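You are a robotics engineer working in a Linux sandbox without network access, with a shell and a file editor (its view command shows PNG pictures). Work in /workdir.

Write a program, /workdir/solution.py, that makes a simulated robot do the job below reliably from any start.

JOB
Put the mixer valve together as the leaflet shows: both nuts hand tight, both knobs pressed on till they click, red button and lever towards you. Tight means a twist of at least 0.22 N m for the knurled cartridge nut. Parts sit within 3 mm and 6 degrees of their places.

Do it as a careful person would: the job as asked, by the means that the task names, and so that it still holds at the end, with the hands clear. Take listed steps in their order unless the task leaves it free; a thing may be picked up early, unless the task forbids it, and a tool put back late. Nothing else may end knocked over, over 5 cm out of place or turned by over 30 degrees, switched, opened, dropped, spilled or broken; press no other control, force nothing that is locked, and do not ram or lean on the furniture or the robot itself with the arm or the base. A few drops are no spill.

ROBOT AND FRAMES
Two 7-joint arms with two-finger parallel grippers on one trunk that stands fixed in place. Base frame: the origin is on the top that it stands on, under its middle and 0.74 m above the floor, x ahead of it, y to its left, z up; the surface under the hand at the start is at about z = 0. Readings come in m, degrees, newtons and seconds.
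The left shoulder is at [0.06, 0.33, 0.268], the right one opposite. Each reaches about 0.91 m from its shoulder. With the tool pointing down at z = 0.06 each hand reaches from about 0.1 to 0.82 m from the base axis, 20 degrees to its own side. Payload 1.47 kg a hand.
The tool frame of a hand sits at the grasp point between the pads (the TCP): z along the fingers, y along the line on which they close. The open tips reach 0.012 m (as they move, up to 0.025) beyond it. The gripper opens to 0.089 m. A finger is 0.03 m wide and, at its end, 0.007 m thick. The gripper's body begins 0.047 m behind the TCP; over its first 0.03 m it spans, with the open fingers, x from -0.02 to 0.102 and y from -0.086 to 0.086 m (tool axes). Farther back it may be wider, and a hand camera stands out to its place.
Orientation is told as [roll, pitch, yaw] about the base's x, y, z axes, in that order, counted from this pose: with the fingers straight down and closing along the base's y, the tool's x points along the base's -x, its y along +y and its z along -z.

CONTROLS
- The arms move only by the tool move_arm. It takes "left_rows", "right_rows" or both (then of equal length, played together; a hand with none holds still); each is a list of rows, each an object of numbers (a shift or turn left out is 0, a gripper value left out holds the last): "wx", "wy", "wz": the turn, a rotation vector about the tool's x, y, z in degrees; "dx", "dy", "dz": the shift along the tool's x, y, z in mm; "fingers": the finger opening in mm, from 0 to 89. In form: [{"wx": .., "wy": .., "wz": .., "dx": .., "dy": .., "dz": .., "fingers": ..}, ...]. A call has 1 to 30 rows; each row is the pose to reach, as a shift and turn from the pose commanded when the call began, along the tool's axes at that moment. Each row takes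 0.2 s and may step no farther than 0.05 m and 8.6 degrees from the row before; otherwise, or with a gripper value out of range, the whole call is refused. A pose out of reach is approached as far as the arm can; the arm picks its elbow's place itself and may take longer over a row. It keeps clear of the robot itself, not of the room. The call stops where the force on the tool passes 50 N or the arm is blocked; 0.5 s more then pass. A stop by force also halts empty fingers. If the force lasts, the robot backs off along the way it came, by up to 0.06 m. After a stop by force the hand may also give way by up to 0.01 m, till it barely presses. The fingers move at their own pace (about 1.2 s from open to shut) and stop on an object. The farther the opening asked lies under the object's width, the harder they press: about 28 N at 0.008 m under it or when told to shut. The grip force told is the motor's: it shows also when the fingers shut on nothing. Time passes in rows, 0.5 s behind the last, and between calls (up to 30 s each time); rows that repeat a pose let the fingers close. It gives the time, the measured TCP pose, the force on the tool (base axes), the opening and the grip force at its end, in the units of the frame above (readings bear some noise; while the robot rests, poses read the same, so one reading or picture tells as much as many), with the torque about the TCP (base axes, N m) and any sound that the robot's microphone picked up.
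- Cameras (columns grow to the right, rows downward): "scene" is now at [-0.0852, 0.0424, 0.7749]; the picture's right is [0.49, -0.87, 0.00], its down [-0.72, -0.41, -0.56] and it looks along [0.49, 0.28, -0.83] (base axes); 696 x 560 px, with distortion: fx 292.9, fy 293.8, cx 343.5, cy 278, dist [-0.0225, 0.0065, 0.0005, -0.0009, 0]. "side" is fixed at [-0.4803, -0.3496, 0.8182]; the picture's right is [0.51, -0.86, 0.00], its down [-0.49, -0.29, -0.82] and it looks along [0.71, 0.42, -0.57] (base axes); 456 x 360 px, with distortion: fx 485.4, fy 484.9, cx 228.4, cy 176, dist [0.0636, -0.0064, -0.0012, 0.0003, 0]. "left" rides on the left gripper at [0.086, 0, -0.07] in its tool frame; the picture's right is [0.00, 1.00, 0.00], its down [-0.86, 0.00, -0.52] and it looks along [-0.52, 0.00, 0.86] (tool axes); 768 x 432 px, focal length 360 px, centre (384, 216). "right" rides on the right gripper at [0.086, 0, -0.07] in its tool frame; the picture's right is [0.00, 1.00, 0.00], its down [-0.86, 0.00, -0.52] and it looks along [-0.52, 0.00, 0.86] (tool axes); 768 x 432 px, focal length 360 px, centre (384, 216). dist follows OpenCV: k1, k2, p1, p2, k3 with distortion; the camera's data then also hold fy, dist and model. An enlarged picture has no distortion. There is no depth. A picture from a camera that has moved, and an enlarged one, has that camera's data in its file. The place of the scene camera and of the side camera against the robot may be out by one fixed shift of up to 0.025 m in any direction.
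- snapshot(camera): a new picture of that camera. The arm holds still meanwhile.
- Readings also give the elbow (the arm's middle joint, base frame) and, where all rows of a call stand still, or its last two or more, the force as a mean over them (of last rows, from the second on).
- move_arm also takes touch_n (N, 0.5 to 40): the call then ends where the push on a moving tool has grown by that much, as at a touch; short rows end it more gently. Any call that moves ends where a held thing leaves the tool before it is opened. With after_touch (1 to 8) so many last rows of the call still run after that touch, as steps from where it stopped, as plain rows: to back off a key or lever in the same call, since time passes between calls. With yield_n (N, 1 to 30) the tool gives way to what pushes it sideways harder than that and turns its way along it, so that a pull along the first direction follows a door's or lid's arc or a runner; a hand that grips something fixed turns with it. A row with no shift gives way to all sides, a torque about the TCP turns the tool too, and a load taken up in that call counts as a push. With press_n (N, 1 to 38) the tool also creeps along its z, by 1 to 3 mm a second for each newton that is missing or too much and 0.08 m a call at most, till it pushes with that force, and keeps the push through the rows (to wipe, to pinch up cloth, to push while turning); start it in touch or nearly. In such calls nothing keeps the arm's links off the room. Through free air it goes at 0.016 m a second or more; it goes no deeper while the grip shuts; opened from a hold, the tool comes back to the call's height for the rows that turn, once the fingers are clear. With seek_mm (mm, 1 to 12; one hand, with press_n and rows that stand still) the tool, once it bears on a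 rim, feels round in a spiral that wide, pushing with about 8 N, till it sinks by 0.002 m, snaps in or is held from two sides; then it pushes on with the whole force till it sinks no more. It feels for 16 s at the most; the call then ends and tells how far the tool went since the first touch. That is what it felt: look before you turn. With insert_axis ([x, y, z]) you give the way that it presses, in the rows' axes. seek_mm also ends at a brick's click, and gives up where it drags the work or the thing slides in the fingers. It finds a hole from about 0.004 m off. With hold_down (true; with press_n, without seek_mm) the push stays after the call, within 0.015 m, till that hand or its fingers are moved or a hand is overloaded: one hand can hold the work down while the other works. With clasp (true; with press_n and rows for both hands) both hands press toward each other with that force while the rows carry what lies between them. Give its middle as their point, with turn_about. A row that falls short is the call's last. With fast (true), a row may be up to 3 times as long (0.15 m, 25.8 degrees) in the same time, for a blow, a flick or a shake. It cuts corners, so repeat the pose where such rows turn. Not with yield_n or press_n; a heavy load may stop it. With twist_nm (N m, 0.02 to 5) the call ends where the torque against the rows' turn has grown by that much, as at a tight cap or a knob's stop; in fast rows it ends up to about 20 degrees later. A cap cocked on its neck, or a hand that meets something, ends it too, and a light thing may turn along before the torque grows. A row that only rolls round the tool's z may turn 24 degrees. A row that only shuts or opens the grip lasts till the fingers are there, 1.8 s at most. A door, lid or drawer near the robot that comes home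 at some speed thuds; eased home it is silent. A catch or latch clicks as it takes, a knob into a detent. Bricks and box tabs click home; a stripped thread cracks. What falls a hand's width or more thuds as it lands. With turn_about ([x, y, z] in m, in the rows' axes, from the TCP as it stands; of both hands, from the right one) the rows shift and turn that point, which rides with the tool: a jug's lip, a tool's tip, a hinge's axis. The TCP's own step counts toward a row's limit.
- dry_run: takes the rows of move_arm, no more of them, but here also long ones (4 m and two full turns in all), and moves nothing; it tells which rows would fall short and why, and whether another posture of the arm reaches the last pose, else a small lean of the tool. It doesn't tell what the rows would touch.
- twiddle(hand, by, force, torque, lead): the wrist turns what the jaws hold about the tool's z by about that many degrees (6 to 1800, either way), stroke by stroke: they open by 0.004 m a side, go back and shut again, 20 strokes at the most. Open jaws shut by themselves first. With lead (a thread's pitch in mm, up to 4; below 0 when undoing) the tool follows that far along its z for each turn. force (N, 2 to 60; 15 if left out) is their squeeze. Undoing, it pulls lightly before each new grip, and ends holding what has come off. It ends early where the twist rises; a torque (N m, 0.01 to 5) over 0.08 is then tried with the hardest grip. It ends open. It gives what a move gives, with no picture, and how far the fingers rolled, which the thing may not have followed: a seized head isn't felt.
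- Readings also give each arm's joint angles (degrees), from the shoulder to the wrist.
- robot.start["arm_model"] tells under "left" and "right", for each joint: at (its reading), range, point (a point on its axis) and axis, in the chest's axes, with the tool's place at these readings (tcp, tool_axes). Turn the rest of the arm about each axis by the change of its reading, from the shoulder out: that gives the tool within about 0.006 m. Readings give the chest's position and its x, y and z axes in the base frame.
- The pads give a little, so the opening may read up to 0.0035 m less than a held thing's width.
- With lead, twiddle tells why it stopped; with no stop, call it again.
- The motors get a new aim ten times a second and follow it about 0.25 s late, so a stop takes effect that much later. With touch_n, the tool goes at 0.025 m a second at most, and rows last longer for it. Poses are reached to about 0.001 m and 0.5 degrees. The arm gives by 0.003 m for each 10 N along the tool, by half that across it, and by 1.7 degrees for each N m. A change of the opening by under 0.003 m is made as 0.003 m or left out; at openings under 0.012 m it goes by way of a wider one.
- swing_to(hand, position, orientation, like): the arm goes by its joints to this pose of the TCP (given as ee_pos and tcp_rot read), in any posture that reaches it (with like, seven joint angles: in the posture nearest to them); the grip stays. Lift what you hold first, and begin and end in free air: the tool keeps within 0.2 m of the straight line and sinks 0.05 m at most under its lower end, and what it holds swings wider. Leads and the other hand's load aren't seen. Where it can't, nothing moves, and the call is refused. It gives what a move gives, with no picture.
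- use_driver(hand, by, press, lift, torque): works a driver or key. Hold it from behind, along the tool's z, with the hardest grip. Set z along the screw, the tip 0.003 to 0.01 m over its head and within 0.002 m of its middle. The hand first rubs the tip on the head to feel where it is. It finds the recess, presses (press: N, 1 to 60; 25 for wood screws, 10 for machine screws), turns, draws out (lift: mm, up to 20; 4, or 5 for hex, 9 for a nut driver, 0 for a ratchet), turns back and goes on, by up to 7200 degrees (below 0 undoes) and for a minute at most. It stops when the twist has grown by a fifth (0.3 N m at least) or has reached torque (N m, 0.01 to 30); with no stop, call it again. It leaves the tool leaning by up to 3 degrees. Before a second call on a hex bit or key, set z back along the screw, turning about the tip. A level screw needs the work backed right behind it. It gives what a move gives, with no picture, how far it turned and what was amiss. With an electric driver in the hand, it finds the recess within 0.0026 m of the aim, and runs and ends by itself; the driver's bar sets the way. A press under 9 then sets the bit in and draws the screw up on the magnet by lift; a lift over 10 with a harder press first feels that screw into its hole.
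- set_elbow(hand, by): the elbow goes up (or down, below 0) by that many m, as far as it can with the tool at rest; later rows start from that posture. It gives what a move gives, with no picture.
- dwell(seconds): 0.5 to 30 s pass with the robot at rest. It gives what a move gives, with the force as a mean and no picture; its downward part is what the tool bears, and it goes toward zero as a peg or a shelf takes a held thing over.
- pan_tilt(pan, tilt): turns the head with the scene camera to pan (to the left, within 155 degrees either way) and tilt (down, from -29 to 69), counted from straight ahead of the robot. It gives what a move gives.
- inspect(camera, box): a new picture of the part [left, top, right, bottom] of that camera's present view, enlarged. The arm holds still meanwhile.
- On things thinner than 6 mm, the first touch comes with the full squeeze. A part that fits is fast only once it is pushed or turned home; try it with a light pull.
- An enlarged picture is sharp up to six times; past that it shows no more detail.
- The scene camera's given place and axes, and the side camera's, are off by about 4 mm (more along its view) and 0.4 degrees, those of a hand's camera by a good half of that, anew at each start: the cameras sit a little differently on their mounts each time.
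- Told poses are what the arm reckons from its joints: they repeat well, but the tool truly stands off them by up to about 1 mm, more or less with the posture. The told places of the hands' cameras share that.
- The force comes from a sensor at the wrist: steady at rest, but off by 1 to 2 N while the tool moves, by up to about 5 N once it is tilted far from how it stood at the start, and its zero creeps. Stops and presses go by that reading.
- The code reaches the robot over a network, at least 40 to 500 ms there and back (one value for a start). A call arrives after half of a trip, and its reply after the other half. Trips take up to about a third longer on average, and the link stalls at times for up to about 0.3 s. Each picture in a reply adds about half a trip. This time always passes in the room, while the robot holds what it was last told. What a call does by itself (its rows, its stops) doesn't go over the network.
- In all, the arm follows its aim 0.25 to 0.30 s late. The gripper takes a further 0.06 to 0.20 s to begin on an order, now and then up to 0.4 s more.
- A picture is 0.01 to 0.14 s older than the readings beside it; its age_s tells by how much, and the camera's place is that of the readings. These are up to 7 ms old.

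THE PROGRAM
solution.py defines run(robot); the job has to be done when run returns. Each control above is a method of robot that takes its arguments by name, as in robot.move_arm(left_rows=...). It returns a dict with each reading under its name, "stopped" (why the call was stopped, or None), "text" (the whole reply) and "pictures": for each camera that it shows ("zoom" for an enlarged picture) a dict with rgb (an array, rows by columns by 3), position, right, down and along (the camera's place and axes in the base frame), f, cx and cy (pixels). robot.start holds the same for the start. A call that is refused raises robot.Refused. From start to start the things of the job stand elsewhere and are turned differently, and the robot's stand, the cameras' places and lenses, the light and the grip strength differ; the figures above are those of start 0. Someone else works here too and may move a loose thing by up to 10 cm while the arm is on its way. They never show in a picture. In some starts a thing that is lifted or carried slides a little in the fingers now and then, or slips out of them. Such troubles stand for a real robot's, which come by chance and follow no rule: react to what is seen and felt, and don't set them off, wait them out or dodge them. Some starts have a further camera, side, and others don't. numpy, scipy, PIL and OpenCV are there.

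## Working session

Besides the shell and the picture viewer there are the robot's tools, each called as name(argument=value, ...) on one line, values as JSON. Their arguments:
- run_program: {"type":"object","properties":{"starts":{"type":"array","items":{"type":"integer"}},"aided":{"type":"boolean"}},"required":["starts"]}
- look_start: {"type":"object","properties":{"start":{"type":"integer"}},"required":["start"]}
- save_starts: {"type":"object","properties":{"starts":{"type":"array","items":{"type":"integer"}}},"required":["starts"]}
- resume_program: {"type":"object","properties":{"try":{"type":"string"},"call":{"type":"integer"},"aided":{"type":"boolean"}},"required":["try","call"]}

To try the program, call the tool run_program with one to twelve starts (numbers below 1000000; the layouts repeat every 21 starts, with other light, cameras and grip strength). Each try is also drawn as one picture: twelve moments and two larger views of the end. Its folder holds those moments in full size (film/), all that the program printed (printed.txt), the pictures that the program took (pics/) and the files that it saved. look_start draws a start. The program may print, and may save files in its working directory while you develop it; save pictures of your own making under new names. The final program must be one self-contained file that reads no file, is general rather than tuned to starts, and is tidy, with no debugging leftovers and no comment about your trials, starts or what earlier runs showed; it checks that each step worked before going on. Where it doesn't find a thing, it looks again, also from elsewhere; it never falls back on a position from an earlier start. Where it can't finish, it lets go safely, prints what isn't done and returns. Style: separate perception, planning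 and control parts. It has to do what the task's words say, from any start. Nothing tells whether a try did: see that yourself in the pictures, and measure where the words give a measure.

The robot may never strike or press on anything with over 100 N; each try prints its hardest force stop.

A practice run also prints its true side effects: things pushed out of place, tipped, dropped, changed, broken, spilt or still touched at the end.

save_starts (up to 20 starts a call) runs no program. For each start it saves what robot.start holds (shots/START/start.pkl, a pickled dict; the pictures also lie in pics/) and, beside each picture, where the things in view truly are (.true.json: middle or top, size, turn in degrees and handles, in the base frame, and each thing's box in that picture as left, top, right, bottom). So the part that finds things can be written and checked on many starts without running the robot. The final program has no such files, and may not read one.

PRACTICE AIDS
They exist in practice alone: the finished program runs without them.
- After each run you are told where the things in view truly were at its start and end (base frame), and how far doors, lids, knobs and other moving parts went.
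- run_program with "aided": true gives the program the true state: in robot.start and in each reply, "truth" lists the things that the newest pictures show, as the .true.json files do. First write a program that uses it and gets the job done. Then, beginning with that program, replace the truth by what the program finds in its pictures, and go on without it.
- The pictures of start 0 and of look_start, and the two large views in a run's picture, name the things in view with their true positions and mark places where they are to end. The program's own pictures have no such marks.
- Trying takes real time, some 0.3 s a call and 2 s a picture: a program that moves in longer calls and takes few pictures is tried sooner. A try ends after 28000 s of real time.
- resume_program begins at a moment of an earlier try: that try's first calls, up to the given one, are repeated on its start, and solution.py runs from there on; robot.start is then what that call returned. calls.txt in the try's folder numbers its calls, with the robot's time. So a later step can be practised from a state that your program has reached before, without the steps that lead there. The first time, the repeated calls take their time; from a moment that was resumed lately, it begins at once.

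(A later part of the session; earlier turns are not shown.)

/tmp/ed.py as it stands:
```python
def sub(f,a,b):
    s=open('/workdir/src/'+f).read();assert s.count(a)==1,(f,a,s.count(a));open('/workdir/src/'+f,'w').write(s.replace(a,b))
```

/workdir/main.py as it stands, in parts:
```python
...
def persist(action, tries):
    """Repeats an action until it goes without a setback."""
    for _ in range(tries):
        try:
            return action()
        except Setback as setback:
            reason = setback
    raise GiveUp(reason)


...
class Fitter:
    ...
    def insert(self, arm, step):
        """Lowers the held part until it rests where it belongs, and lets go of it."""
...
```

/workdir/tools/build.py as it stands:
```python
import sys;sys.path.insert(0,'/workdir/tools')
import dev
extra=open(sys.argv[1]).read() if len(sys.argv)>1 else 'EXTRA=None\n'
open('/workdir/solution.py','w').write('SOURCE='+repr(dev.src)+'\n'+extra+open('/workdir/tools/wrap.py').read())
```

```bash
cd /workdir; cat src/d_find.py
```

```text
# =============================================================================
# Perception: finding the valve, its surroundings and the loose parts
# =============================================================================

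# The least score of a match ...
FAINT = 0.33  # that shows a known part to be still there; chrome that mirrors the bench may score no more
LIKELY = 0.45  # that is worth a closer look
SURE = 0.55  # from near by that is acted on
TRUSTED = 0.65  # from afar that is seldom false
CONVINCING = 0.72  # that needs no second opinion

SPARE = 13.0  # the fingers open this much wider than a part
LEAST_SPARE = 6.0  # ... where it is hemmed in


@dataclass(eq=False)
class Kind:
    """A sort of part: how it looks and how it is held."""
    name: str
    body: Body
    key: tuple  # the paint that gives it away: (paint, height, blob radius)
    bands: tuple  # the stretches by which it may be held, the usual one first: (width, bottom, top)
    tips: float  # height of the finger tips on the part in the usual grip
    turns: int = 1  # how many turns about the upright look different
    spins: tuple = tuple(range(0, 360, 15))  # turns of the hand in the usual grip
    alongs: tuple = (0,)  # places along its x at which it may be held

    @property
    def width(self):
        return self.bands[0][0]

    @property
    def core(self):
        """The body without a knob's button or lever."""
        return BARE_KNOB if self.body in (TEMPERATURE_KNOB, LEVER_KNOB) else self.body

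    @property
    def reversible(self):
        return self.body in (SLEEVE, STOP_RING)


CARTRIDGE_BANDS = ((18.1, 27, 41), (24.0, 3, 26), (7.9, 44, 61))
KNOB_GRIP = {"bands": ((41.4, 0, 27),), "tips": 11.0, "spins": (90, 60, 75, 105, 120, 240, 255, 270, 285, 300)}
WHITE = Kind("white cartridge", WHITE_CARTRIDGE, (GREY, 32, 7), CARTRIDGE_BANDS, 29.0)
FLOW = Kind("blue cartridge", BLUE_CARTRIDGE, (BLUE, 24, 8), CARTRIDGE_BANDS, 29.0)
NUTS = Kind("cartridge nut", NUT, (BRASS, 13, 12), ((35.0, 0, 15),), 5.5)
RING = Kind("stop ring", STOP_RING, (RED, 7, 10), ((29.6, 0, 9),), 2.0)
SLEEVES = Kind("sleeve", SLEEVE, (DARK, 45, 12), ((42.3, 0, 45),), 27.0)
PLATE = Kind("face plate", FACE_PLATE, (GREY, 10, 30), ((56.0, 0, 8),), 1.5, 40, (0, 180), (0, -20, 20, -40, 40))
KNOB = Kind("temperature knob", TEMPERATURE_KNOB, (GREY, 29, 12), turns=18, **KNOB_GRIP)
LEVER = Kind("lever knob", LEVER_KNOB, (GREY, 29, 12), turns=24, **KNOB_GRIP)
KINDS = (WHITE, FLOW, NUTS, RING, SLEEVES, PLATE, KNOB, LEVER)


@dataclass(eq=False)
class Part:
    kind: Kind
    pose: np.ndarray
    score: float = 0.0

    @property
    def middle(self):
        return apply(self.pose, self.kind.body.middle)

    @property
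    def bottom(self):
        return apply(self.pose, self.kind.body.creases[:, :3])[:, 2].min()

    @property
    def shape(self):
        return self.kind.body, self.pose


def level_grid(pose, half_x, half_y, step, height=0.0):
    x, y = np.meshgrid(np.arange(-half_x, half_x + 1, step), np.arange(-half_y, half_y + 1, step))
    return apply(pose, np.dstack([x, y, np.full(x.shape, height)]).astype(float))


def wood_tones(view, points):
    """The bench's tones, from points of which most lie on bare wood."""
    rgb = view.sample(points).reshape(-1, 3)
    shades = tones(rgb[rgb.any(1)])
    return np.median(shades[shades[:, 1] > np.percentile(shades[:, 1], 20)], axis=0)


def blobs(view, grid, key, most, visible=None):
    """The points of a grid where a paint is densest; visible(points) tells where to trust the picture."""
    paint, height, radius = key
    points = grid + height * UP
    step = norm(grid[0, 1] - grid[0, 0])
    amount = paint_maps(view.sample(points), view.wood)[paint]
    if visible:
        amount *= cv2.resize(visible(points[1::3, 1::3]).astype(np.float32), amount.shape[::-1])
    density = cv2.GaussianBlur(amount, (0, 0), 0.7 * radius / step)
    density -= 0.6 * cv2.GaussianBlur(amount, (0, 0), 2.0 * radius / step)
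    peaks = (density >= cv2.dilate(density, np.ones((int(radius / step) * 2 + 3,) * 2))) & (density > 0.05)
    return grid[peaks][np.argsort(-density[peaks])[:most]]


def turned(pose, angles, about=(0, 0, 0)):
    """The pose turned about the upright through one of its points."""
    pivot = apply(pose, about)
    return [shift(*pivot) @ turn(z=angle) @ shift(*-pivot) @ pose for angle in angles]


def find_valve(view):
    """The valve's score and pose in a wide picture."""
    grid = level_grid(shift(380), 400, 600, 4)
    best = (0.0, None)
    for spot in blobs(view, grid, (BRASS, 45, 35), 3):
        coarse = view.near(spot, 200, 3.5)
        _, pose = best_match(coarse, VALVE, turned(shift(*spot), range(0, 360, 8)), disc(30, 5), most=90)
        fine = view.near(spot, 200, 1.3)
        fit = best_match(fine, VALVE, turned(pose, np.arange(-6, 7, 1.5)), disc(9, 1.5))
        best = fit if fit[0] > best[0] else best
    return best


def find_leaflet(view, valve):
    """The score and pose of the leaflet, which stands behind the valve."""
    pose = valve @ shift(y=230)
    for grain, span, reach in ((8.0, 36, 220), (4.0, 6, 30), (1.6, 2, 8)):
        angles = np.arange(-span, span + 0.1, grain / 2)
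        score, pose = best_match(view.near(place(pose) + 130 * UP, 300 + reach, grain), LEAFLET,
                                 turned(pose, angles), disc(reach, 1.2 * grain))
    return score, pose


def find_wall(view, valve, leaflet):
    """A pose on the bench's back edge with y into the wall; just behind the leaflet if no edge shows."""
    behind = apply(inv(valve) @ leaflet, [[-210, 90, 0], [210, 90, 0]])[:, 1].max()
    best = (0.012, valve @ shift(y=behind))
    for angle in np.arange(-8, 9):
        band = valve @ shift(y=behind + 110) @ turn(z=angle)
        rgb = view.sample(level_grid(band, 620, 140, 3))
        shades = cv2.blur(tones(rgb)[..., 1], (15, 1))
        fall = np.where(rgb[:-4].any(-1) & rgb[4:].any(-1), shades[:-4] - shades[4:], 0)
        strength = np.clip(fall, -0.1, 0.1).mean(1)
        if strength.max() > best[0]:
            best = (strength.max(), band @ shift(y=3 * (strength.argmax() + 2) - 140))
    return best[1]


def locate(view, kind, stance, spot, reach, turns, screens=()):
    """The best fit of a part in a given stance, with its middle within reach of a spot on the bench."""
    body = kind.body
    middle = apply(stance, body.middle)
    pose = shift(spot[0] - middle[0], spot[1] - middle[1]) @ stance
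    centre = apply(pose, body.middle)
    grain = max(1.4, body.size / 35) if turns > 1 else 1.2
    coarse = view.near(centre, body.size + reach + 4, grain)
    _, pose = best_match(coarse, body, turned(pose, np.arange(turns) * 360 / turns, body.middle),
                         disc(reach, 1.5 * grain), screens, most=110)
    fine = view.near(centre, body.size + reach + 4, max(0.8, 0.9 / view.density(centre)))
    angles = np.linspace(-1, 1, 5) * 200 / turns if turns > 1 else [0]
    score, pose = best_match(fine, body, turned(pose, angles, body.middle), disc(2.5 * grain, 0.8), screens)
    return Part(kind, pose, score)


def lean_plate(view, plate):
    """The best fit of the face plate, which may lie flat, on its rest, or lean on something."""
    close = view.near(plate.middle, 130, max(1.2, 0.9 / view.density(plate.middle)))
    sight = (view.eye - plate.middle) / (view.eye - plate.middle)[2]
    starts = [shift(*plate.middle + (height - plate.middle[2]) * sight) @ turn(z=yaw_of(plate.pose)) @ turn(*tilt)
              @ shift(*-FACE_PLATE.middle)
              for height, *tilt in ((4, 0, 0), (15, 0, 0), (11, 0, 5), (11, 0, -5), (11, 13, 0), (11, -13, 0))]
    face_up = min(swivelled(plate.pose, FACE_PLATE.middle, ((0, 0, 0), (180, 0, 0))), key=tilt_of)
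    if plate.middle[2] > 16 or tilt_of(face_up) > 6:
        starts.append(face_up)
    fits = []
    for start in starts:
        leans = tilt_of(start) > 1 or start is face_up
        _, pose = best_match(close, FACE_PLATE, turned(start, (-3, 0, 3), FACE_PLATE.middle), disc(7, 1.5), most=130)
        sigma = (3, 3, 3, 4, 2, 2) if leans else (3, 3, 1 + 2 * (start[2, 3] > 1), 0, 0, 2)
        pose = refine(view, FACE_PLATE, pose, sigma, axes=pose, windows=(4, 3, 2, 1.2, 0.8, 0.6))
        fit = Part(PLATE, pose, score_of(view, FACE_PLATE, pose))
        if leans:
            fit.score -= 0.02 + 0.04 * (abs(fit.bottom) > 2.5) + 0.1 * (fit.middle[2] < 8)
        fits.append(fit)
    return grounded(view, max(fits, key=lambda fit: fit.score))


def read_dots(view, plate):
    """The face plate the way round that its dots tell; without dots it lies face down."""
    poses = swivelled(plate.pose, FACE_PLATE.middle, ((0, 0, 0), (0, 0, 180), (180, 0, 0)))
    scores = np.array([score_of(view, FACE_PLATE, pose) for pose in poses])
    best = (scores * [1, 1, 0.68]).argmax()
    not_edge_on = ramp(abs(plate.pose[:3, 2] @ unit(view.eye - plate.middle)), 0, 0.3)
    return Part(PLATE, poses[best], (scores * [1, 1, 0.8])[best] * not_edge_on)


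def grounded(view, part):
    """The part set right on the bench, if it is that near to it."""
    return Part(part.kind, resting(view, *part.shape, 0), part.score) if -6 < part.bottom < 2.5 else part


def score_at(close, body, pose, screens=()):
    return best_match(close, body, [pose], np.zeros((1, 3)), screens)[0]


def score_of(view, body, pose, screens=(), grain=0.6):
    centre = apply(pose, body.middle)
    return score_at(view.near(centre, body.size + 4, max(grain, 0.9 / view.density(centre))), body, pose, screens)


def rated(view, kind, pose, screens):
    """A part with its score, which is marked down unless edges show all round it, as in a match with a mere line."""
    part = Part(kind, pose)
    close = view.near(part.middle, kind.body.size + 4, max(0.6, 0.9 / view.density(part.middle)))
    pixels, normals = edge_normals(close, inv(close.pose) @ pose, edge_points(close, kind.body, pose, screens, 400))
    column, row = np.clip(pixels.astype(int), 0, close.extent - 1).T
    fits = ((normals @ [1, -1j]) ** 2 * close.edges[row, column]).real
    sectors = np.angle((pixels - close.centre) @ [1, 1j], deg=True) // 60
    means = sorted(fits[sectors == k].mean() for k in range(-3, 3) if (sectors == k).sum() > 4)
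    all_round = ramp(means[1], 0.05, 0.35) if len(means) > 2 else 0
    return Part(kind, pose, score_at(close, kind.body, pose, screens) * (0.6 + 0.4 * all_round))


def overlap(a, b):
    """Whether two parts claim the same room."""
    small, big = sorted((a, b), key=lambda part: part.kind.body.size)
    if norm(a.middle - b.middle) > a.kind.body.size + b.kind.body.size:
        return False
    if small.kind is PLATE:
        return norm(a.middle - b.middle) < 60
    points = np.vstack([big.kind.body.skin[:, :3], big.kind.body.creases[:, :3]])
    inside = small.kind.body.distance(apply(inv(small.pose) @ big.pose, points)) < -3
    return inside.sum() > 2 or big.kind is not PLATE and norm(a.middle - b.middle) < 20


def best_apart(parts, wanted):
    """The best parts that don't overlap, no more of a kind than are wanted. The big plate is seldom mistaken."""
    kept, left = [], list(wanted)
    for part in sorted(parts, key=lambda p: -p.score - 0.2 * (p.kind is PLATE and p.score > TRUSTED)):
        if part.kind in left and not any(overlap(part, other) for other in kept):
            kept.append(part)
            left.remove(part.kind)
    return kept


def find_standing(view, kind, grid, visible):
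    """Where a picture may show a part on its foot, on a grid."""
    for spot in blobs(view, grid, kind.key, 6 if kind.key[0] == GREY else 4, visible):
        part = locate(view, kind, shift(), spot, 30 if kind is PLATE else 20, kind.turns)
        yield lean_plate(view, part) if kind is PLATE and part.score > 0.35 else part


def stances(kind):
    """Turnings that point a part's axis in all directions."""
    rings = ((0, 1), (30, 6), (60, 12), (90, 24), (120, 12), (150, 6), (180, 1))
    return [turn(z=azimuth) @ turn(y=tilt) for tilt, count in rings if tilt <= 90 or not kind.reversible
            for azimuth in range(0, 180 if tilt == 90 and kind.reversible else 360, 360 // count)]


def swivelled(pose, about, turns):
    """The pose turned by rotation vectors of its own frame about one of its points."""
    return [pose @ shift(*about) @ turn(*vector) @ shift(*-about) for vector in turns]


def resting(view, body, pose, level):
    """The pose slid along the line of sight until the body rests on a level."""
    sight = view.eye - apply(pose, body.middle)
    return shift(*sight * (level - apply(pose, body.creases[:, :3])[:, 2].min()) / sight[2]) @ pose


def evidence(view, body, pose, score, screens):
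    """A score, weighted by how much of the picture the pose explains and by the colours that it hides."""
    pixels = view.project(apply(pose, edge_points(view, body, pose, screens)[:, :3]))
    cells = np.unique(np.floor(pixels / view.density(place(pose)) / 2.5) @ [1, 1j])
    shown = body.skin_from(apply(inv(pose), view.eye), pose[2, :3], 60)[:, 6]
    hidden = [paint for paint in (RED, BLUE, BRASS) if paint in body.skin[:, 6] and (shown == paint).sum() < 3]
    return score * len(cells) ** 0.25 * 0.88 ** len(hidden)


def settle(view, kind, pose, level, steady, screens):
    """A round part from a rough pose: either steady on a level, or leaning or lying on something above it."""
    core, about = kind.core, kind.core.middle
    centre = apply(pose, about)
    close = view.near(centre, kind.body.size + 22, max(0.7, 0.9 / view.density(centre)))
    sight = (view.eye - centre) / (view.eye - centre)[2]
    if steady:
        _, pose = best_match(close, core, turned(pose, np.arange(-9, 10, 3), about), disc(3, 0.75), screens)
    else:
        for step, heights in ((12, (0, 9, 18)), (7, (-4, 0, 4)), (4, (0,))):
            offsets = np.vstack([disc(0.35 * step, 0.12 * step) + height * sight for height in heights])
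            _, pose = best_match(close, core, swivelled(pose, about, disc(step, step)), offsets, screens, most=160)
    if kind.turns > 1:
        rolls = swivelled(pose, about, [(0, 0, angle) for angle in range(0, 360, 8)])
        pose = max(rolls, key=lambda p: evidence(close, kind.body, p, score_at(close, kind.body, p, screens), screens))
    sigma = (2, 2, 0.3, 0.5, 0.5, 4) if steady else (2, 2, 4, 4, 4, 4)
    pose = refine(view, kind.body, pose, sigma, screens, windows=(1.8, 1.2, 0.8, 0.6, 0.5))
    if Part(kind, pose).bottom < -2 and not steady:
        pose = resting(view, kind.body, pose, 0)
    return rated(view, kind, pose, screens)


def find_fallen(view, kind, spot, reach, screens=()):
    """The best fit of a round part in any stance, near a spot on what it lies on."""
    core, centre = kind.core, spot + 16 * UP
    coarse = view.near(centre, core.size + reach + 16, 1.3)
    rough = []
    for stance in stances(kind):
        pose = resting(view, core, shift(*centre - apply(stance, core.middle)) @ stance, spot[2])
        score, pose = best_match(coarse, core, [pose], disc(reach, 1.8), screens, most=130)
        rough.append((evidence(coarse, core, pose, score, screens), pose))
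    poses = [pose for _, pose in sorted(rough, key=lambda fit: -fit[0])]
    steadies = [pose for pose in poses if round(tilt_of(pose)) % 90 == 0]
    fits = [(1.0, settle(view, kind, pose, spot[2], True, screens)) for pose in steadies[:4]]
    fits += [(0.93, settle(view, kind, pose, spot[2], False, screens)) for pose in poses[:4]]
    return max(fits, key=lambda fit: fit[0] * evidence(view, *fit[1].shape, fit[1].score, screens))[1]


def find_fallen_plate(view, spot, reach):
    """The best fit of the face plate at any slant, near a spot on what it lies on."""
    tilts = ((0, 0), (0, 10), (0, -10), (0, 22), (0, -22), (20, 0), (-20, 0), (40, 0), (-40, 0))
    stances_tried = [shift(z=spot[2] - Part(PLATE, turn(*tilt)).bottom) @ turn(*tilt) for tilt in tilts]
    fits = sorted((locate(view, PLATE, stance, spot, reach, PLATE.turns) for stance in stances_tried),
                  key=lambda fit: -fit.score)
    fits = [lean_plate(view, lean_plate(view, fit)) for fit in fits[:3]]
    return read_dots(view, max(fits, key=lambda fit: fit.score))


def find_strays(view, kind, grid, visible, bare, screens, hints=()):
    """Where a picture may show a part in any stance, near the hints or on a grid.

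    A grey part is only convincing where bare(points) tells that nothing grey is behind it.
    """
    paint, height, radius = kind.key
    grey = paint in (GREY, DARK)
    spots = list(hints)
    for spot in blobs(view, grid, (GREY if grey else paint, min(height, 33), radius), 12,
                      lambda points: visible(points) & bare(points) if grey else visible(points)):
        if all(norm((spot - other)[:2]) > 16 for other in spots):
            spots.append(spot)
    for spot in spots[:3 if kind is PLATE else 5]:
        part = find_fallen_plate(view, spot, 36) if kind is PLATE else find_fallen(view, kind, spot, 22, screens)
        points = apply(part.pose, kind.body.corners)
        part.score *= 0.72 + 0.28 * ramp(bare(points).mean(), 0.3, 0.75) if grey else 1
        if np.mean(np.any([body.contains(apply(inv(pose), points)) for body, pose in screens], axis=0)) < 0.2:
            yield part


def refind(view, part, screens=()):
    """A part at rest, measured in a close picture."""
    kind, body = part.kind, part.kind.body
    if kind is PLATE:
        return read_dots(view, lean_plate(view, part))
    close = view.near(part.middle, body.size + 12, 0.6)
    turns = kind.turns > 1 or 5 < tilt_of(part.pose) < 175
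    angles = range(0, 360, 5) if turns and tilt_of(part.pose) < 5 else range(-9, 10, 3) if turns else [0]
    _, pose = best_match(close, body, turned(part.pose, angles, kind.core.middle), disc(6, 0.6), screens)
    pose = refine(view, body, pose, (2, 2, 0.7, 0, 0, 3 * turns), screens, windows=(1.2, 0.7, 0.45))
    return grounded(view, rated(view, kind, pose, screens))


def find_in_hand(view, part, tool, opening):
    """A held part, which may have slid or swung between the pads since it was at `part.pose`."""
    body, screens = part.kind.body, [(fingers_body(round(opening, 1)), tool)]
    close = view.near(part.middle, body.size + 18, 0.6 if body.size < 60 else 1.0)
    pads = tool @ shift(z=finger_reach(opening) - 8)
    offsets = disc(12, 0.75)[:, [0, 2, 1]] @ tool[:3, :3].T
    sigma = (2, 0.5, 2, 3 if part.kind is PLATE else 0.5, 3, 3 * (part.kind.turns > 1))
    wobbles = np.outer((0, -1, 1), (5, 0, 0) if part.kind is PLATE else (0, 0, 6))[:3 if part.kind.turns > 1 else 1]

    def fitted(start):
        pose = refine(view, body, start, sigma, screens, tool, windows=(1.2, 0.8, 0.5, 0.4, 0.4))
        return Part(part.kind, pose, score_of(view, body, pose, screens, 0.25))

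    best = fitted(part.pose)
    for swings_tried in ((0,), (-6, 6), (-12, 12, -18, 18, -25, 25)):
        for swing, wobble in itertools.product(swings_tried, wobbles):
            start = pads @ turn(y=swing) @ inv(pads) @ part.pose @ turn(*wobble)
            fit = fitted(best_match(close, body, [start], offsets, screens)[1])
            best = fit if fit.score > best.score + 0.03 else best
        if best.score > 0.62:
            break
    return best


def find_on_seat(view, kind, seat, perch, screens):
    """A part on or above its seat, where it may also have stuck askew or hang at the height `perch`."""
    body = kind.body
    close = view.near(apply(seat, body.middle) + 12 * UP, body.size + 30, 0.6 if kind is not PLATE else 1.0)

    def fitted(starts, reach, tilt):
        offsets = np.vstack([disc(reach, reach / (2 + (reach > 2))) + rise * UP for rise in np.arange(-2, 44, 0.75)])
        _, pose = best_match(close, body, starts, offsets, screens)
        sigma = (reach / 2, reach / 2, 2, tilt, tilt, 3 * (kind.turns > 1))
        pose = refine(view, body, pose, sigma, screens, windows=(1.2, 0.8, 0.5, 0.4))
        return Part(kind, pose, score_of(view, body, pose, screens))

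    straight = fitted([seat], 1.2, 1)
    if straight.score > 0.7:
        return straight
    yaws = range(-24, 25, 12) if kind in (KNOB, LEVER) else range(-4, 5, 4) if kind is PLATE else [0]
    starts = [pose for yaw in yaws for pose in swivelled(seat @ turn(z=yaw), kind.core.middle, disc(16, 8))]
    askew = fitted(starts, 4.5, 4)
    best = askew if askew.score > straight.score + 0.08 else straight
    if best.score > TRUSTED or kind is PLATE:
        return best
    perched = find_fallen(view, kind, np.r_[seat[:2, 3], perch], 22, screens)
    return perched if perched.score > CONVINCING else best


def find_valve_closely(view, valve):
    """The valve's score and pose in a hand's picture, from a rough pose."""
    close = view.near(place(valve), 200, 2.0)
    score, pose = best_match(close, VALVE, turned(valve, range(-6, 7, 2)), disc(45, 2.5), most=130)
    return score, refine(view, VALVE, pose, (3, 3, 0, 0, 0, 2), windows=(4, 3, 2, 1.2))


def find_bores(view, valve):
    """Where the mouths of the two bores show in a close picture."""
    centre, pose = apply(valve, [0, 0, 60]), valve
    for grain, span, reach, depth in ((1.2, 3.0, 19.0, 16.0), (0.6, 0.75, 2.1, 4.0)):
        offsets = np.vstack([disc(reach, 1.15 * grain) + way * unit(view.eye - centre)
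                             for way in np.arange(-depth, depth + 0.1, grain / 0.3)])
        poses = turned(pose, np.arange(-span, span + 0.1, 1.25 * grain))
        _, pose = best_match(view.near(centre, 105, grain), VALVE_TOP, poses, offsets)
    pose = refine(view, VALVE_TOP, pose, (1, 1, 3, 0, 0, 1), windows=(1.2, 0.9, 0.7, 0.5))
    return view.project(apply(pose, MOUTHS))


def fit_mount(views, valve):
    """From pictures of the valve from several sides: how the camera is off its given place, and the valve's pose."""
    sigma = np.array([2.5, 2.5, 4.5, 0.15, 0.15, 0.15, 5, 5, 1])
    bores = [find_bores(view, valve) for view in views]

    def placement(x, view):
        return view.pose @ nudge(x[:6]), valve @ shift(*x[6:8]) @ turn(z=x[8])

    def misses(x):
        rows = [x / sigma]
        for view, pixels in zip(views, bores):
            camera, pose = placement(x, view)
            mouths = apply(pose, MOUTHS)
            rows.append((view.posed(camera).project(mouths) - pixels).ravel() / view.density(mouths[0]) / 0.3)
        return np.concatenate(rows)

    x = least_squares(misses, np.zeros(9)).x
    x = fit_edges(views, VALVE_TOP, placement, sigma, windows=(0.9, 0.7, 0.5, 0.4, 0.4), start=x)
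    return nudge(x[:6]), placement(x, views[0])[1]


def align_to_valve(view, valve):
    """The view with its camera shifted so that it shows the valve where that is known to be."""
    score, seen = best_match(view.near(place(valve), 200, 1.3), VALVE, [valve], disc(45, 1.5), most=130)
    if score < LIKELY:
        return view
    camera = shift(*place(valve) - place(seen)) @ view.pose
    sight = view.near(place(valve), 1, 1).pose

    def placement(x, _):
        return shift(*sight[:3, :3] @ x) @ camera, valve

    fit = fit_edges([view], VALVE, placement, (3, 3, 12), windows=(4, 3, 2, 1.5, 1.5))
    return view.posed(placement(fit, view)[0])
```

```bash
cd /workdir; python3 - <<'EOF'
import sys;sys.path.insert(0,'/tmp')
from ed import sub
sub('i_job.py','''    """Repeats an action until it goes without a setback."""''','''    """Repeats an action until it goes without a setback, be it a failed move or a fit that can't be worked out."""''')
sub('i_job.py','except Setback as setback:','except (Setback, ValueError, cv2.error) as setback:')
EOF
python3 tools/build.py; awk 'length>120' main.py | wc -l; cp main.py /tmp/main_030.py
```

```text
0
```

run_program(starts=[224,225,226,227,228,229,230,231,232,233,234,235])

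```text
start 224: the program ran to its end; ended at 676 s after 260 calls; force stops 0; side effects: none; picture: runs/031_start224/film.png
truly, at the start (base frame, m): white thermostatic cartridge middle [0.481, 0.094, 0.031], turned -130.0 degrees; chrome sleeve middle [0.604, 0.45, 0.023], turned -109.0 degrees; blue flow cartridge middle [0.44, 0.307, 0.031], turned -90.0 degrees; chrome sleeve middle [0.106, 0.018, 0.023], turned -138.0 degrees; red stop ring middle [0.351, 0.331, 0.005], turned 127.0 degrees; chrome face plate middle [0.205, 0.174, 0.011], turned -71.0 degrees; knurled cartridge nut middle [0.466, 0.355, 0.008], turned 37.0 degrees; temperature knob middle [0.515, 0.274, 0.015], turned -68.0 degrees; knurled cartridge nut middle [0.173, -0.177, 0.008], turned -129.0 degrees; lever knob middle [0.329, -0.061, 0.015], turned -16.0 degrees; leaflet middle [0.566, -0.055, 0.133], turned -131.0 degrees
truly, at the end (base frame, m): white thermostatic cartridge middle [0.426, 0.171, 0.079], turned -115.0 degrees; chrome sleeve middle [0.426, 0.171, 0.071], turned -144.0 degrees; blue flow cartridge middle [0.366, 0.112, 0.079], turned -120.0 degrees; chrome sleeve middle [0.366, 0.111, 0.071], turned -78.0 degrees; red stop ring middle [0.425, 0.171, 0.086], turned 36.0 degrees; chrome face plate middle [0.396, 0.142, 0.073], turned -135.0 degrees; knurled cartridge nut middle [0.426, 0.171, 0.074], turned 50.0 degrees; temperature knob middle [0.424, 0.173, 0.109], turned -135.0 degrees; knurled cartridge nut middle [0.366, 0.112, 0.074], turned -161.0 degrees; lever knob middle [0.357, 0.122, 0.109], turned -136.0 degrees
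525 fit Setback('the fingers missed the face plate')
sThe mixer valve is assembled.
t 675.5 real 1112 cpu 35

start 225: the program ran to its end; ended at 773 s after 324 calls; force stops 0; side effects: none; picture: runs/031_start225/film.png
truly, at the start (base frame, m): white thermostatic cartridge middle [0.223, 0.081, 0.031], turned 157.0 degrees; chrome sleeve middle [0.52, 0.345, 0.023], turned -179.0 degrees; blue flow cartridge middle [0.315, 0.339, 0.031], turned 67.0 degrees; chrome sleeve middle [0.343, -0.031, 0.023], turned -7.0 degrees; chrome face plate middle [0.212, 0.34, 0.013], turned 138.0 degrees; knurled cartridge nut middle [0.559, 0.215, 0.008], turned 6.0 degrees; temperature knob middle [0.692, 0.288, 0.015], turned 140.0 degrees; knurled cartridge nut middle [0.207, 0.208, 0.008], turned -10.0 degrees; lever knob middle [0.232, -0.019, 0.015], turned -85.0 degrees; leaflet middle [0.545, -0.061, 0.133], turned -138.0 degrees
truly, at the end (base frame, m): white thermostatic cartridge middle [0.426, 0.171, 0.079], turned 142.0 degrees; chrome sleeve middle [0.426, 0.171, 0.071], turned 136.0 degrees; blue flow cartridge middle [0.366, 0.112, 0.079], turned 52.0 degrees; chrome sleeve middle [0.366, 0.112, 0.071], turned -8.0 degrees; chrome face plate middle [0.396, 0.141, 0.073], turned -135.0 degrees; knurled cartridge nut middle [0.366, 0.112, 0.074], turned -12.0 degrees; temperature knob middle [0.424, 0.173, 0.109], turned -135.0 degrees; knurled cartridge nut middle [0.426, 0.171, 0.074], turned 18.0 degrees; lever knob middle [0.357, 0.121, 0.109], turned -134.0 degrees
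sssssssssss 516 down sThe mixer valve is assembled.
t 772.5 real 1357 cpu 72

start 226: the program ran to its end; ended at 695 s after 300 calls; force stops 0; side effects: none; picture: runs/031_start226/film.png
truly, at the start (base frame, m): white thermostatic cartridge middle [0.34, -0.021, 0.031], turned -137.0 degrees; chrome sleeve middle [0.341, 0.213, 0.023], turned -15.0 degrees; blue flow cartridge middle [0.503, 0.147, 0.031], turned -65.0 degrees; chrome sleeve middle [0.336, -0.144, 0.023], turned 64.0 degrees; red stop ring middle [0.64, 0.299, 0.005], turned -101.0 degrees; chrome face plate middle [0.372, 0.349, 0.005], turned 162.0 degrees; knurled cartridge nut middle [0.498, 0.28, 0.008], turned 178.0 degrees; temperature knob middle [0.582, 0.34, 0.015], turned -10.0 degrees; knurled cartridge nut middle [0.239, 0.107, 0.008], turned 118.0 degrees; lever knob middle [0.222, 0.001, 0.015], turned 76.0 degrees; leaflet middle [0.624, 0.012, 0.133], turned -132.0 degrees
truly, at the end (base frame, m): white thermostatic cartridge middle [0.425, 0.171, 0.079], turned -98.0 degrees; chrome sleeve middle [0.425, 0.171, 0.071], turned 14.0 degrees; blue flow cartridge middle [0.366, 0.112, 0.079], turned -80.0 degrees; chrome sleeve middle [0.366, 0.112, 0.071], turned 109.0 degrees; red stop ring middle [0.426, 0.171, 0.086], turned -176.0 degrees; chrome face plate middle [0.397, 0.141, 0.073], turned -135.0 degrees; knurled cartridge nut middle [0.426, 0.171, 0.074], turned 160.0 degrees; temperature knob middle [0.424, 0.173, 0.109], turned -133.0 degrees; knurled cartridge nut middle [0.366, 0.112, 0.074], turned 87.0 degrees; lever knob middle [0.357, 0.121, 0.109], turned -134.0 degrees
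55 fit Slipped('the white cartridge slipped from the fingers')
s 88 down  139 down sThe mixer valve is assembled.
t 694.8 real 1267 cpu 61

start 227: the program ran to its end; ended at 635 s after 276 calls; force stops 0; side effects: none; picture: runs/031_start227/film.png
truly, at the start (base frame, m): white thermostatic cartridge middle [0.108, -0.136, 0.031], turned 18.0 degrees; chrome sleeve middle [0.42, 0.292, 0.023], turned 45.0 degrees; blue flow cartridge middle [0.37, 0.265, 0.031], turned -76.0 degrees; chrome sleeve middle [0.3, 0.003, 0.023], turned 144.0 degrees; red stop ring middle [0.441, 0.143, 0.005], turned 122.0 degrees; chrome face plate middle [0.173, 0.197, 0.012], turned 53.0 degrees; knurled cartridge nut middle [0.108, -0.037, 0.008], turned 179.0 degrees; temperature knob middle [0.531, 0.276, 0.015], turned -90.0 degrees; knurled cartridge nut middle [0.222, -0.204, 0.008], turned 175.0 degrees; lever knob middle [-0.042, 0.087, 0.015], turned -38.0 degrees; leaflet middle [0.486, -0.051, 0.133], turned -126.0 degrees
truly, at the end (base frame, m): white thermostatic cartridge middle [0.285, 0.101, 0.079], turned 18.0 degrees; chrome sleeve middle [0.285, 0.1, 0.071], turned 0.0 degrees; blue flow cartridge middle [0.225, 0.041, 0.079], turned -76.0 degrees; chrome sleeve middle [0.225, 0.041, 0.071], turned 144.0 degrees; red stop ring middle [0.284, 0.1, 0.086], turned 122.0 degrees; chrome face plate middle [0.255, 0.071, 0.073], turned -135.0 degrees; knurled cartridge nut middle [0.225, 0.041, 0.074], turned 145.0 degrees; temperature knob middle [0.282, 0.102, 0.109], turned -135.0 degrees; knurled cartridge nut middle [0.284, 0.1, 0.074], turned -113.0 degrees; lever knob middle [0.215, 0.051, 0.109], turned -134.0 degrees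; leaflet middle [0.486, -0.051, 0.133], turned -126.0 degrees
119 fit Setback('the fingers missed the cartridge nut')
s 574 down The mixer valve is assembled.
t 635.4 real 1092 cpu 47

start 228: the program ran to its end; ended at 738 s after 279 calls; force stops 0; side effects: none; picture: runs/031_start228/film.png
truly, at the start (base frame, m): white thermostatic cartridge middle [0.261, 0.185, 0.031], turned 0.0 degrees; chrome sleeve middle [0.535, 0.351, 0.023], turned 122.0 degrees; blue flow cartridge middle [0.323, 0.031, 0.031], turned 159.0 degrees; chrome sleeve middle [0.078, 0.208, 0.023], turned 70.0 degrees; red stop ring middle [0.236, 0.297, 0.005], turned 130.0 degrees; chrome face plate middle [0.388, 0.339, 0.005], turned -23.0 degrees; knurled cartridge nut middle [0.62, 0.335, 0.008], turned 80.0 degrees; temperature knob middle [0.444, 0.138, 0.015], turned 167.0 degrees; knurled cartridge nut middle [0.107, -0.146, 0.008], turned 53.0 degrees; lever knob middle [0.127, -0.014, 0.015], turned 114.0 degrees; leaflet middle [0.498, -0.058, 0.133], turned -141.0 degrees
truly, at the end (base frame, m): white thermostatic cartridge middle [0.355, 0.171, 0.079], turned -15.0 degrees; chrome sleeve middle [0.295, 0.111, 0.071], turned 106.0 degrees; blue flow cartridge middle [0.296, 0.112, 0.079], turned 173.0 degrees; chrome sleeve middle [0.355, 0.171, 0.071], turned 43.0 degrees; red stop ring middle [0.355, 0.171, 0.086], turned 115.0 degrees; chrome face plate middle [0.325, 0.141, 0.073], turned -135.0 degrees; knurled cartridge nut middle [0.355, 0.171, 0.074], turned 92.0 degrees; temperature knob middle [0.353, 0.173, 0.109], turned -134.0 degrees; knurled cartridge nut middle [0.296, 0.112, 0.074], turned 21.0 degrees; lever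 knob middle [0.286, 0.121, 0.109], turned -134.0 degrees; leaflet middle [0.498, -0.058, 0.133], turned -141.0 degrees
473 fit Setback('the fingers missed the sleeve')
 665 down The mixer valve is assembled.
t 737.7 real 1274 cpu 50

start 229: the program ran to its end; ended at 636 s after 251 calls; force stops 0; side effects: none; picture: runs/031_start229/film.png
truly, at the start (base frame, m): white thermostatic cartridge middle [0.339, 0.179, 0.031], turned 165.0 degrees; chrome sleeve middle [0.538, 0.278, 0.023], turned 38.0 degrees; blue flow cartridge middle [0.47, 0.113, 0.031], turned -160.0 degrees; chrome sleeve middle [0.119, 0.012, 0.023], turned 55.0 degrees; red stop ring middle [0.453, 0.333, 0.005], turned -180.0 degrees; chrome face plate middle [0.204, 0.068, 0.005], turned 116.0 degrees; knurled cartridge nut middle [0.616, 0.367, 0.008], turned -36.0 degrees; temperature knob middle [0.395, 0.374, 0.015], turned -147.0 degrees; knurled cartridge nut middle [0.209, 0.239, 0.008], turned -133.0 degrees; lever knob middle [0.289, -0.159, 0.015], turned -122.0 degrees; leaflet middle [0.634, 0.038, 0.133], turned -133.0 degrees
truly, at the end (base frame, m): white thermostatic cartridge middle [0.426, 0.171, 0.079], turned 150.0 degrees; chrome sleeve middle [0.426, 0.171, 0.071], turned 23.0 degrees; blue flow cartridge middle [0.367, 0.112, 0.079], turned -161.0 degrees; chrome sleeve middle [0.366, 0.112, 0.071], turned 146.0 degrees; red stop ring middle [0.426, 0.171, 0.086], turned 90.0 degrees; chrome face plate middle [0.396, 0.142, 0.073], turned -135.0 degrees; knurled cartridge nut middle [0.426, 0.171, 0.074], turned -99.0 degrees; temperature knob middle [0.424, 0.173, 0.109], turned -136.0 degrees; knurled cartridge nut middle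 [0.366, 0.112, 0.074], turned -178.0 degrees; lever knob middle [0.356, 0.121, 0.109], turned -134.0 degrees
ssThe mixer valve is assembled.
t 635.8 real 1057 cpu 32

start 230: the program ran to its end; ended at 725 s after 264 calls; force stops 0; side effects: none; picture: runs/031_start230/film.png
truly, at the start (base frame, m): white thermostatic cartridge middle [0.266, 0.052, 0.031], turned -79.0 degrees; chrome sleeve middle [0.464, 0.346, 0.023], turned 42.0 degrees; blue flow cartridge middle [0.542, 0.142, 0.031], turned 47.0 degrees; chrome sleeve middle [0.41, 0.028, 0.023], turned 155.0 degrees; red stop ring middle [0.337, 0.191, 0.005], turned 76.0 degrees; chrome face plate middle [0.258, 0.277, 0.011], turned 86.0 degrees; knurled cartridge nut middle [0.624, 0.402, 0.008], turned 47.0 degrees; temperature knob middle [0.515, 0.436, 0.015], turned -38.0 degrees; knurled cartridge nut middle [0.301, -0.041, 0.008], turned -14.0 degrees; lever knob middle [0.129, 0.121, 0.015], turned 33.0 degrees; leaflet middle [0.565, -0.043, 0.133], turned -141.0 degrees
truly, at the end (base frame, m): white thermostatic cartridge middle [0.426, 0.171, 0.079], turned -79.0 degrees; chrome sleeve middle [0.367, 0.111, 0.071], turned 43.0 degrees; blue flow cartridge middle [0.367, 0.112, 0.079], turned 21.0 degrees; chrome sleeve middle [0.426, 0.171, 0.071], turned 170.0 degrees; red stop ring middle [0.426, 0.171, 0.086], turned 75.0 degrees; chrome face plate middle [0.396, 0.142, 0.073], turned -135.0 degrees; knurled cartridge nut middle [0.366, 0.112, 0.074], turned -32.0 degrees; temperature knob middle [0.424, 0.173, 0.109], turned -136.0 degrees; knurled cartridge nut middle [0.426, 0.171, 0.074], turned 44.0 degrees; lever knob middle [0.357, 0.121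, 0.109], turned -136.0 degrees
110 fit Slipped('the blue cartridge slipped from the fingers')
sThe mixer valve is assembled.
t 725.2 real 1192 cpu 37

start 231: the program ran to its end; ended at 698 s after 277 calls; force stops 0; side effects: none; picture: runs/031_start231/film.png
truly, at the start (base frame, m): white thermostatic cartridge middle [0.178, -0.085, 0.031], turned 144.0 degrees; chrome sleeve middle [0.485, 0.102, 0.023], turned -135.0 degrees; blue flow cartridge middle [0.705, 0.399, 0.031], turned 117.0 degrees; chrome sleeve middle [0.241, -0.106, 0.023], turned -159.0 degrees; red stop ring middle [0.605, 0.391, 0.005], turned -111.0 degrees; chrome face plate middle [0.355, 0.444, 0.005], turned -26.0 degrees; knurled cartridge nut middle [0.545, 0.307, 0.008], turned -95.0 degrees; temperature knob middle [0.51, 0.475, 0.015], turned 154.0 degrees; knurled cartridge nut middle [0.134, 0.019, 0.008], turned 37.0 degrees; lever knob middle [0.237, 0.354, 0.015], turned -168.0 degrees; leaflet middle [0.563, -0.05, 0.133], turned -127.0 degrees
truly, at the end (base frame, m): white thermostatic cartridge middle [0.426, 0.171, 0.079], turned 129.0 degrees; chrome sleeve middle [0.426, 0.172, 0.071], turned -136.0 degrees; blue flow cartridge middle [0.367, 0.112, 0.079], turned 57.0 degrees; chrome sleeve middle [0.366, 0.112, 0.071], turned -151.0 degrees; red stop ring middle [0.426, 0.172, 0.086], turned -111.0 degrees; chrome face plate middle [0.396, 0.141, 0.073], turned -135.0 degrees; knurled cartridge nut middle [0.366, 0.112, 0.074], turned -110.0 degrees; temperature knob middle [0.424, 0.173, 0.109], turned -136.0 degrees; knurled cartridge nut middle [0.426, 0.171, 0.074], turned 65.0 degrees; lever knob middle [0.357, 0.121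, 0.109], turned -134.0 degrees
sss524 fit Setback('the fingers missed the sleeve')
The mixer valve is assembled.
t 697.4 real 1136 cpu 38

start 232: the program ran to its end; ended at 676 s after 293 calls; force stops 0; side effects: none; picture: runs/031_start232/film.png
truly, at the start (base frame, m): white thermostatic cartridge middle [0.469, -0.523, 0.031], turned 147.0 degrees; chrome sleeve middle [0.166, -0.073, 0.023], turned -110.0 degrees; blue flow cartridge middle [0.034, -0.072, 0.031], turned -73.0 degrees; chrome sleeve middle [0.656, -0.38, 0.023], turned 143.0 degrees; red stop ring middle [0.321, 0.199, 0.005], turned -31.0 degrees; chrome face plate middle [0.205, -0.367, 0.005], turned -151.0 degrees; knurled cartridge nut middle [0.337, -0.039, 0.008], turned 8.0 degrees; temperature knob middle [0.092, -0.152, 0.015], turned 144.0 degrees; knurled cartridge nut middle [0.361, -0.348, 0.008], turned -97.0 degrees; lever knob middle [0.531, -0.339, 0.015], turned -75.0 degrees; leaflet middle [0.523, 0.001, 0.133], turned -49.0 degrees
truly, at the end (base frame, m): white thermostatic cartridge middle [0.324, -0.14, 0.079], turned -123.0 degrees; chrome sleeve middle [0.384, -0.199, 0.071], turned -155.0 degrees; blue flow cartridge middle [0.383, -0.2, 0.079], turned -45.0 degrees; chrome sleeve middle [0.324, -0.14, 0.071], turned -142.0 degrees; chrome face plate middle [0.353, -0.169, 0.073], turned -45.0 degrees; knurled cartridge nut middle [0.324, -0.14, 0.074], turned -55.0 degrees; temperature knob middle [0.322, -0.142, 0.109], turned -44.0 degrees; knurled cartridge nut middle [0.383, -0.199, 0.074], turned -85.0 degrees; lever knob middle [0.374, -0.209, 0.109], turned -44.0 degrees
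 98 down 522 fit Slipped('the face plate slipped from the fingers')
sThe mixer valve is assembled.
t 675.5 real 1218 cpu 51

start 233: the program ran to its end; ended at 619 s after 268 calls; force stops 0; side effects: none; picture: runs/031_start233/film.png
truly, at the start (base frame, m): white thermostatic cartridge middle [0.443, 0.078, 0.031], turned -45.0 degrees; chrome sleeve middle [0.365, 0.336, 0.023], turned 27.0 degrees; blue flow cartridge middle [0.575, 0.209, 0.031], turned -122.0 degrees; chrome sleeve middle [0.217, 0.02, 0.023], turned -15.0 degrees; red stop ring middle [0.138, 0.099, 0.005], turned 35.0 degrees; chrome face plate middle [0.224, 0.328, 0.005], turned -57.0 degrees; knurled cartridge nut middle [0.603, 0.275, 0.008], turned -178.0 degrees; temperature knob middle [0.527, 0.321, 0.015], turned -107.0 degrees; knurled cartridge nut middle [0.408, 0.268, 0.008], turned 157.0 degrees; lever knob middle [0.256, 0.126, 0.015], turned 82.0 degrees; leaflet middle [0.561, -0.051, 0.133], turned -143.0 degrees
truly, at the end (base frame, m): white thermostatic cartridge middle [0.426, 0.171, 0.079], turned -45.0 degrees; chrome sleeve middle [0.426, 0.171, 0.071], turned -33.0 degrees; blue flow cartridge middle [0.366, 0.111, 0.079], turned -108.0 degrees; chrome sleeve middle [0.366, 0.112, 0.071], turned 15.0 degrees; red stop ring middle [0.427, 0.171, 0.086], turned 5.0 degrees; chrome face plate middle [0.396, 0.141, 0.073], turned -135.0 degrees; knurled cartridge nut middle [0.366, 0.112, 0.074], turned 129.0 degrees; temperature knob middle [0.424, 0.173, 0.109], turned -136.0 degrees; knurled cartridge nut middle [0.426, 0.171, 0.074], turned 141.0 degrees; lever knob middle [0.356, 0.121, 0.109], turned -132.0 degrees
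256 fit Setback('the fingers missed the cartridge nut')
The mixer valve is assembled.
t 618.7 real 1045 cpu 33

start 234: the program ran to its end; ended at 723 s after 324 calls; force stops 0; side effects: none; picture: runs/031_start234/film.png
truly, at the start (base frame, m): white thermostatic cartridge middle [0.268, -0.041, 0.031], turned -121.0 degrees; chrome sleeve middle [0.65, 0.284, 0.023], turned -125.0 degrees; blue flow cartridge middle [0.534, 0.505, 0.031], turned -17.0 degrees; chrome sleeve middle [0.254, -0.126, 0.023], turned -19.0 degrees; red stop ring middle [0.36, 0.458, 0.005], turned 32.0 degrees; chrome face plate middle [0.155, 0.221, 0.005], turned 70.0 degrees; knurled cartridge nut middle [0.535, 0.305, 0.008], turned 80.0 degrees; temperature knob middle [0.34, 0.214, 0.015], turned -10.0 degrees; knurled cartridge nut middle [0.256, 0.34, 0.008], turned 95.0 degrees; lever knob middle [0.081, 0.08, 0.015], turned 163.0 degrees; leaflet middle [0.528, 0.023, 0.133], turned -133.0 degrees
truly, at the end (base frame, m): white thermostatic cartridge middle [0.425, 0.171, 0.079], turned -76.0 degrees; chrome sleeve middle [0.366, 0.111, 0.071], turned -125.0 degrees; blue flow cartridge middle [0.366, 0.111, 0.079], turned 8.0 degrees; chrome sleeve middle [0.426, 0.171, 0.071], turned 42.0 degrees; red stop ring middle [0.426, 0.171, 0.086], turned -74.0 degrees; chrome face plate middle [0.396, 0.141, 0.073], turned -135.0 degrees; knurled cartridge nut middle [0.426, 0.171, 0.074], turned 46.0 degrees; temperature knob middle [0.424, 0.173, 0.109], turned -134.0 degrees; knurled cartridge nut middle [0.366, 0.112, 0.074], turned 80.0 degrees; lever knob middle [0.357, 0.121, 0.109], turned -136.0 degrees
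119 fit Setback('the fingers missed the cartridge nut')
sss505 fit Slipped('the face plate slipped from the fingers')
s550 fit Slipped('the face plate slipped from the fingers')
s 668 down The mixer valve is assembled.
t 723.0 real 1226 cpu 65

start 235: the program ran to its end; ended at 536 s after 246 calls; force stops 0; side effects: none; picture: runs/031_start235/film.png
truly, at the start (base frame, m): white thermostatic cartridge middle [0.213, -0.148, 0.031], turned -20.0 degrees; chrome sleeve middle [0.602, 0.237, 0.023], turned 133.0 degrees; blue flow cartridge middle [0.393, 0.026, 0.031], turned -41.0 degrees; chrome sleeve middle [0.158, 0.054, 0.023], turned 27.0 degrees; red stop ring middle [0.618, 0.345, 0.005], turned 157.0 degrees; chrome face plate middle [0.234, 0.232, 0.011], turned -91.0 degrees; knurled cartridge nut middle [0.376, 0.293, 0.008], turned -115.0 degrees; temperature knob middle [0.431, 0.36, 0.015], turned 148.0 degrees; knurled cartridge nut middle [0.149, -0.137, 0.008], turned 56.0 degrees; lever knob middle [0.105, 0.145, 0.015], turned 164.0 degrees; leaflet middle [0.564, -0.05, 0.133], turned -126.0 degrees
truly, at the end (base frame, m): white thermostatic cartridge middle [0.391, 0.136, 0.079], turned 35.0 degrees; chrome sleeve middle [0.331, 0.077, 0.071], turned 89.0 degrees; blue flow cartridge middle [0.331, 0.076, 0.079], turned -55.0 degrees; chrome sleeve middle [0.39, 0.136, 0.071], turned 147.0 degrees; red stop ring middle [0.391, 0.135, 0.086], turned 128.0 degrees; chrome face plate middle [0.361, 0.107, 0.073], turned -136.0 degrees; knurled cartridge nut middle [0.39, 0.136, 0.074], turned -122.0 degrees; temperature knob middle [0.389, 0.138, 0.109], turned -135.0 degrees; knurled cartridge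 nut middle [0.331, 0.076, 0.074], turned 55.0 degrees; lever knob middle [0.321, 0.086, 0.109], turned -136.0 degrees
The mixer valve is assembled.
t 536.2 real 922 cpu 29
```

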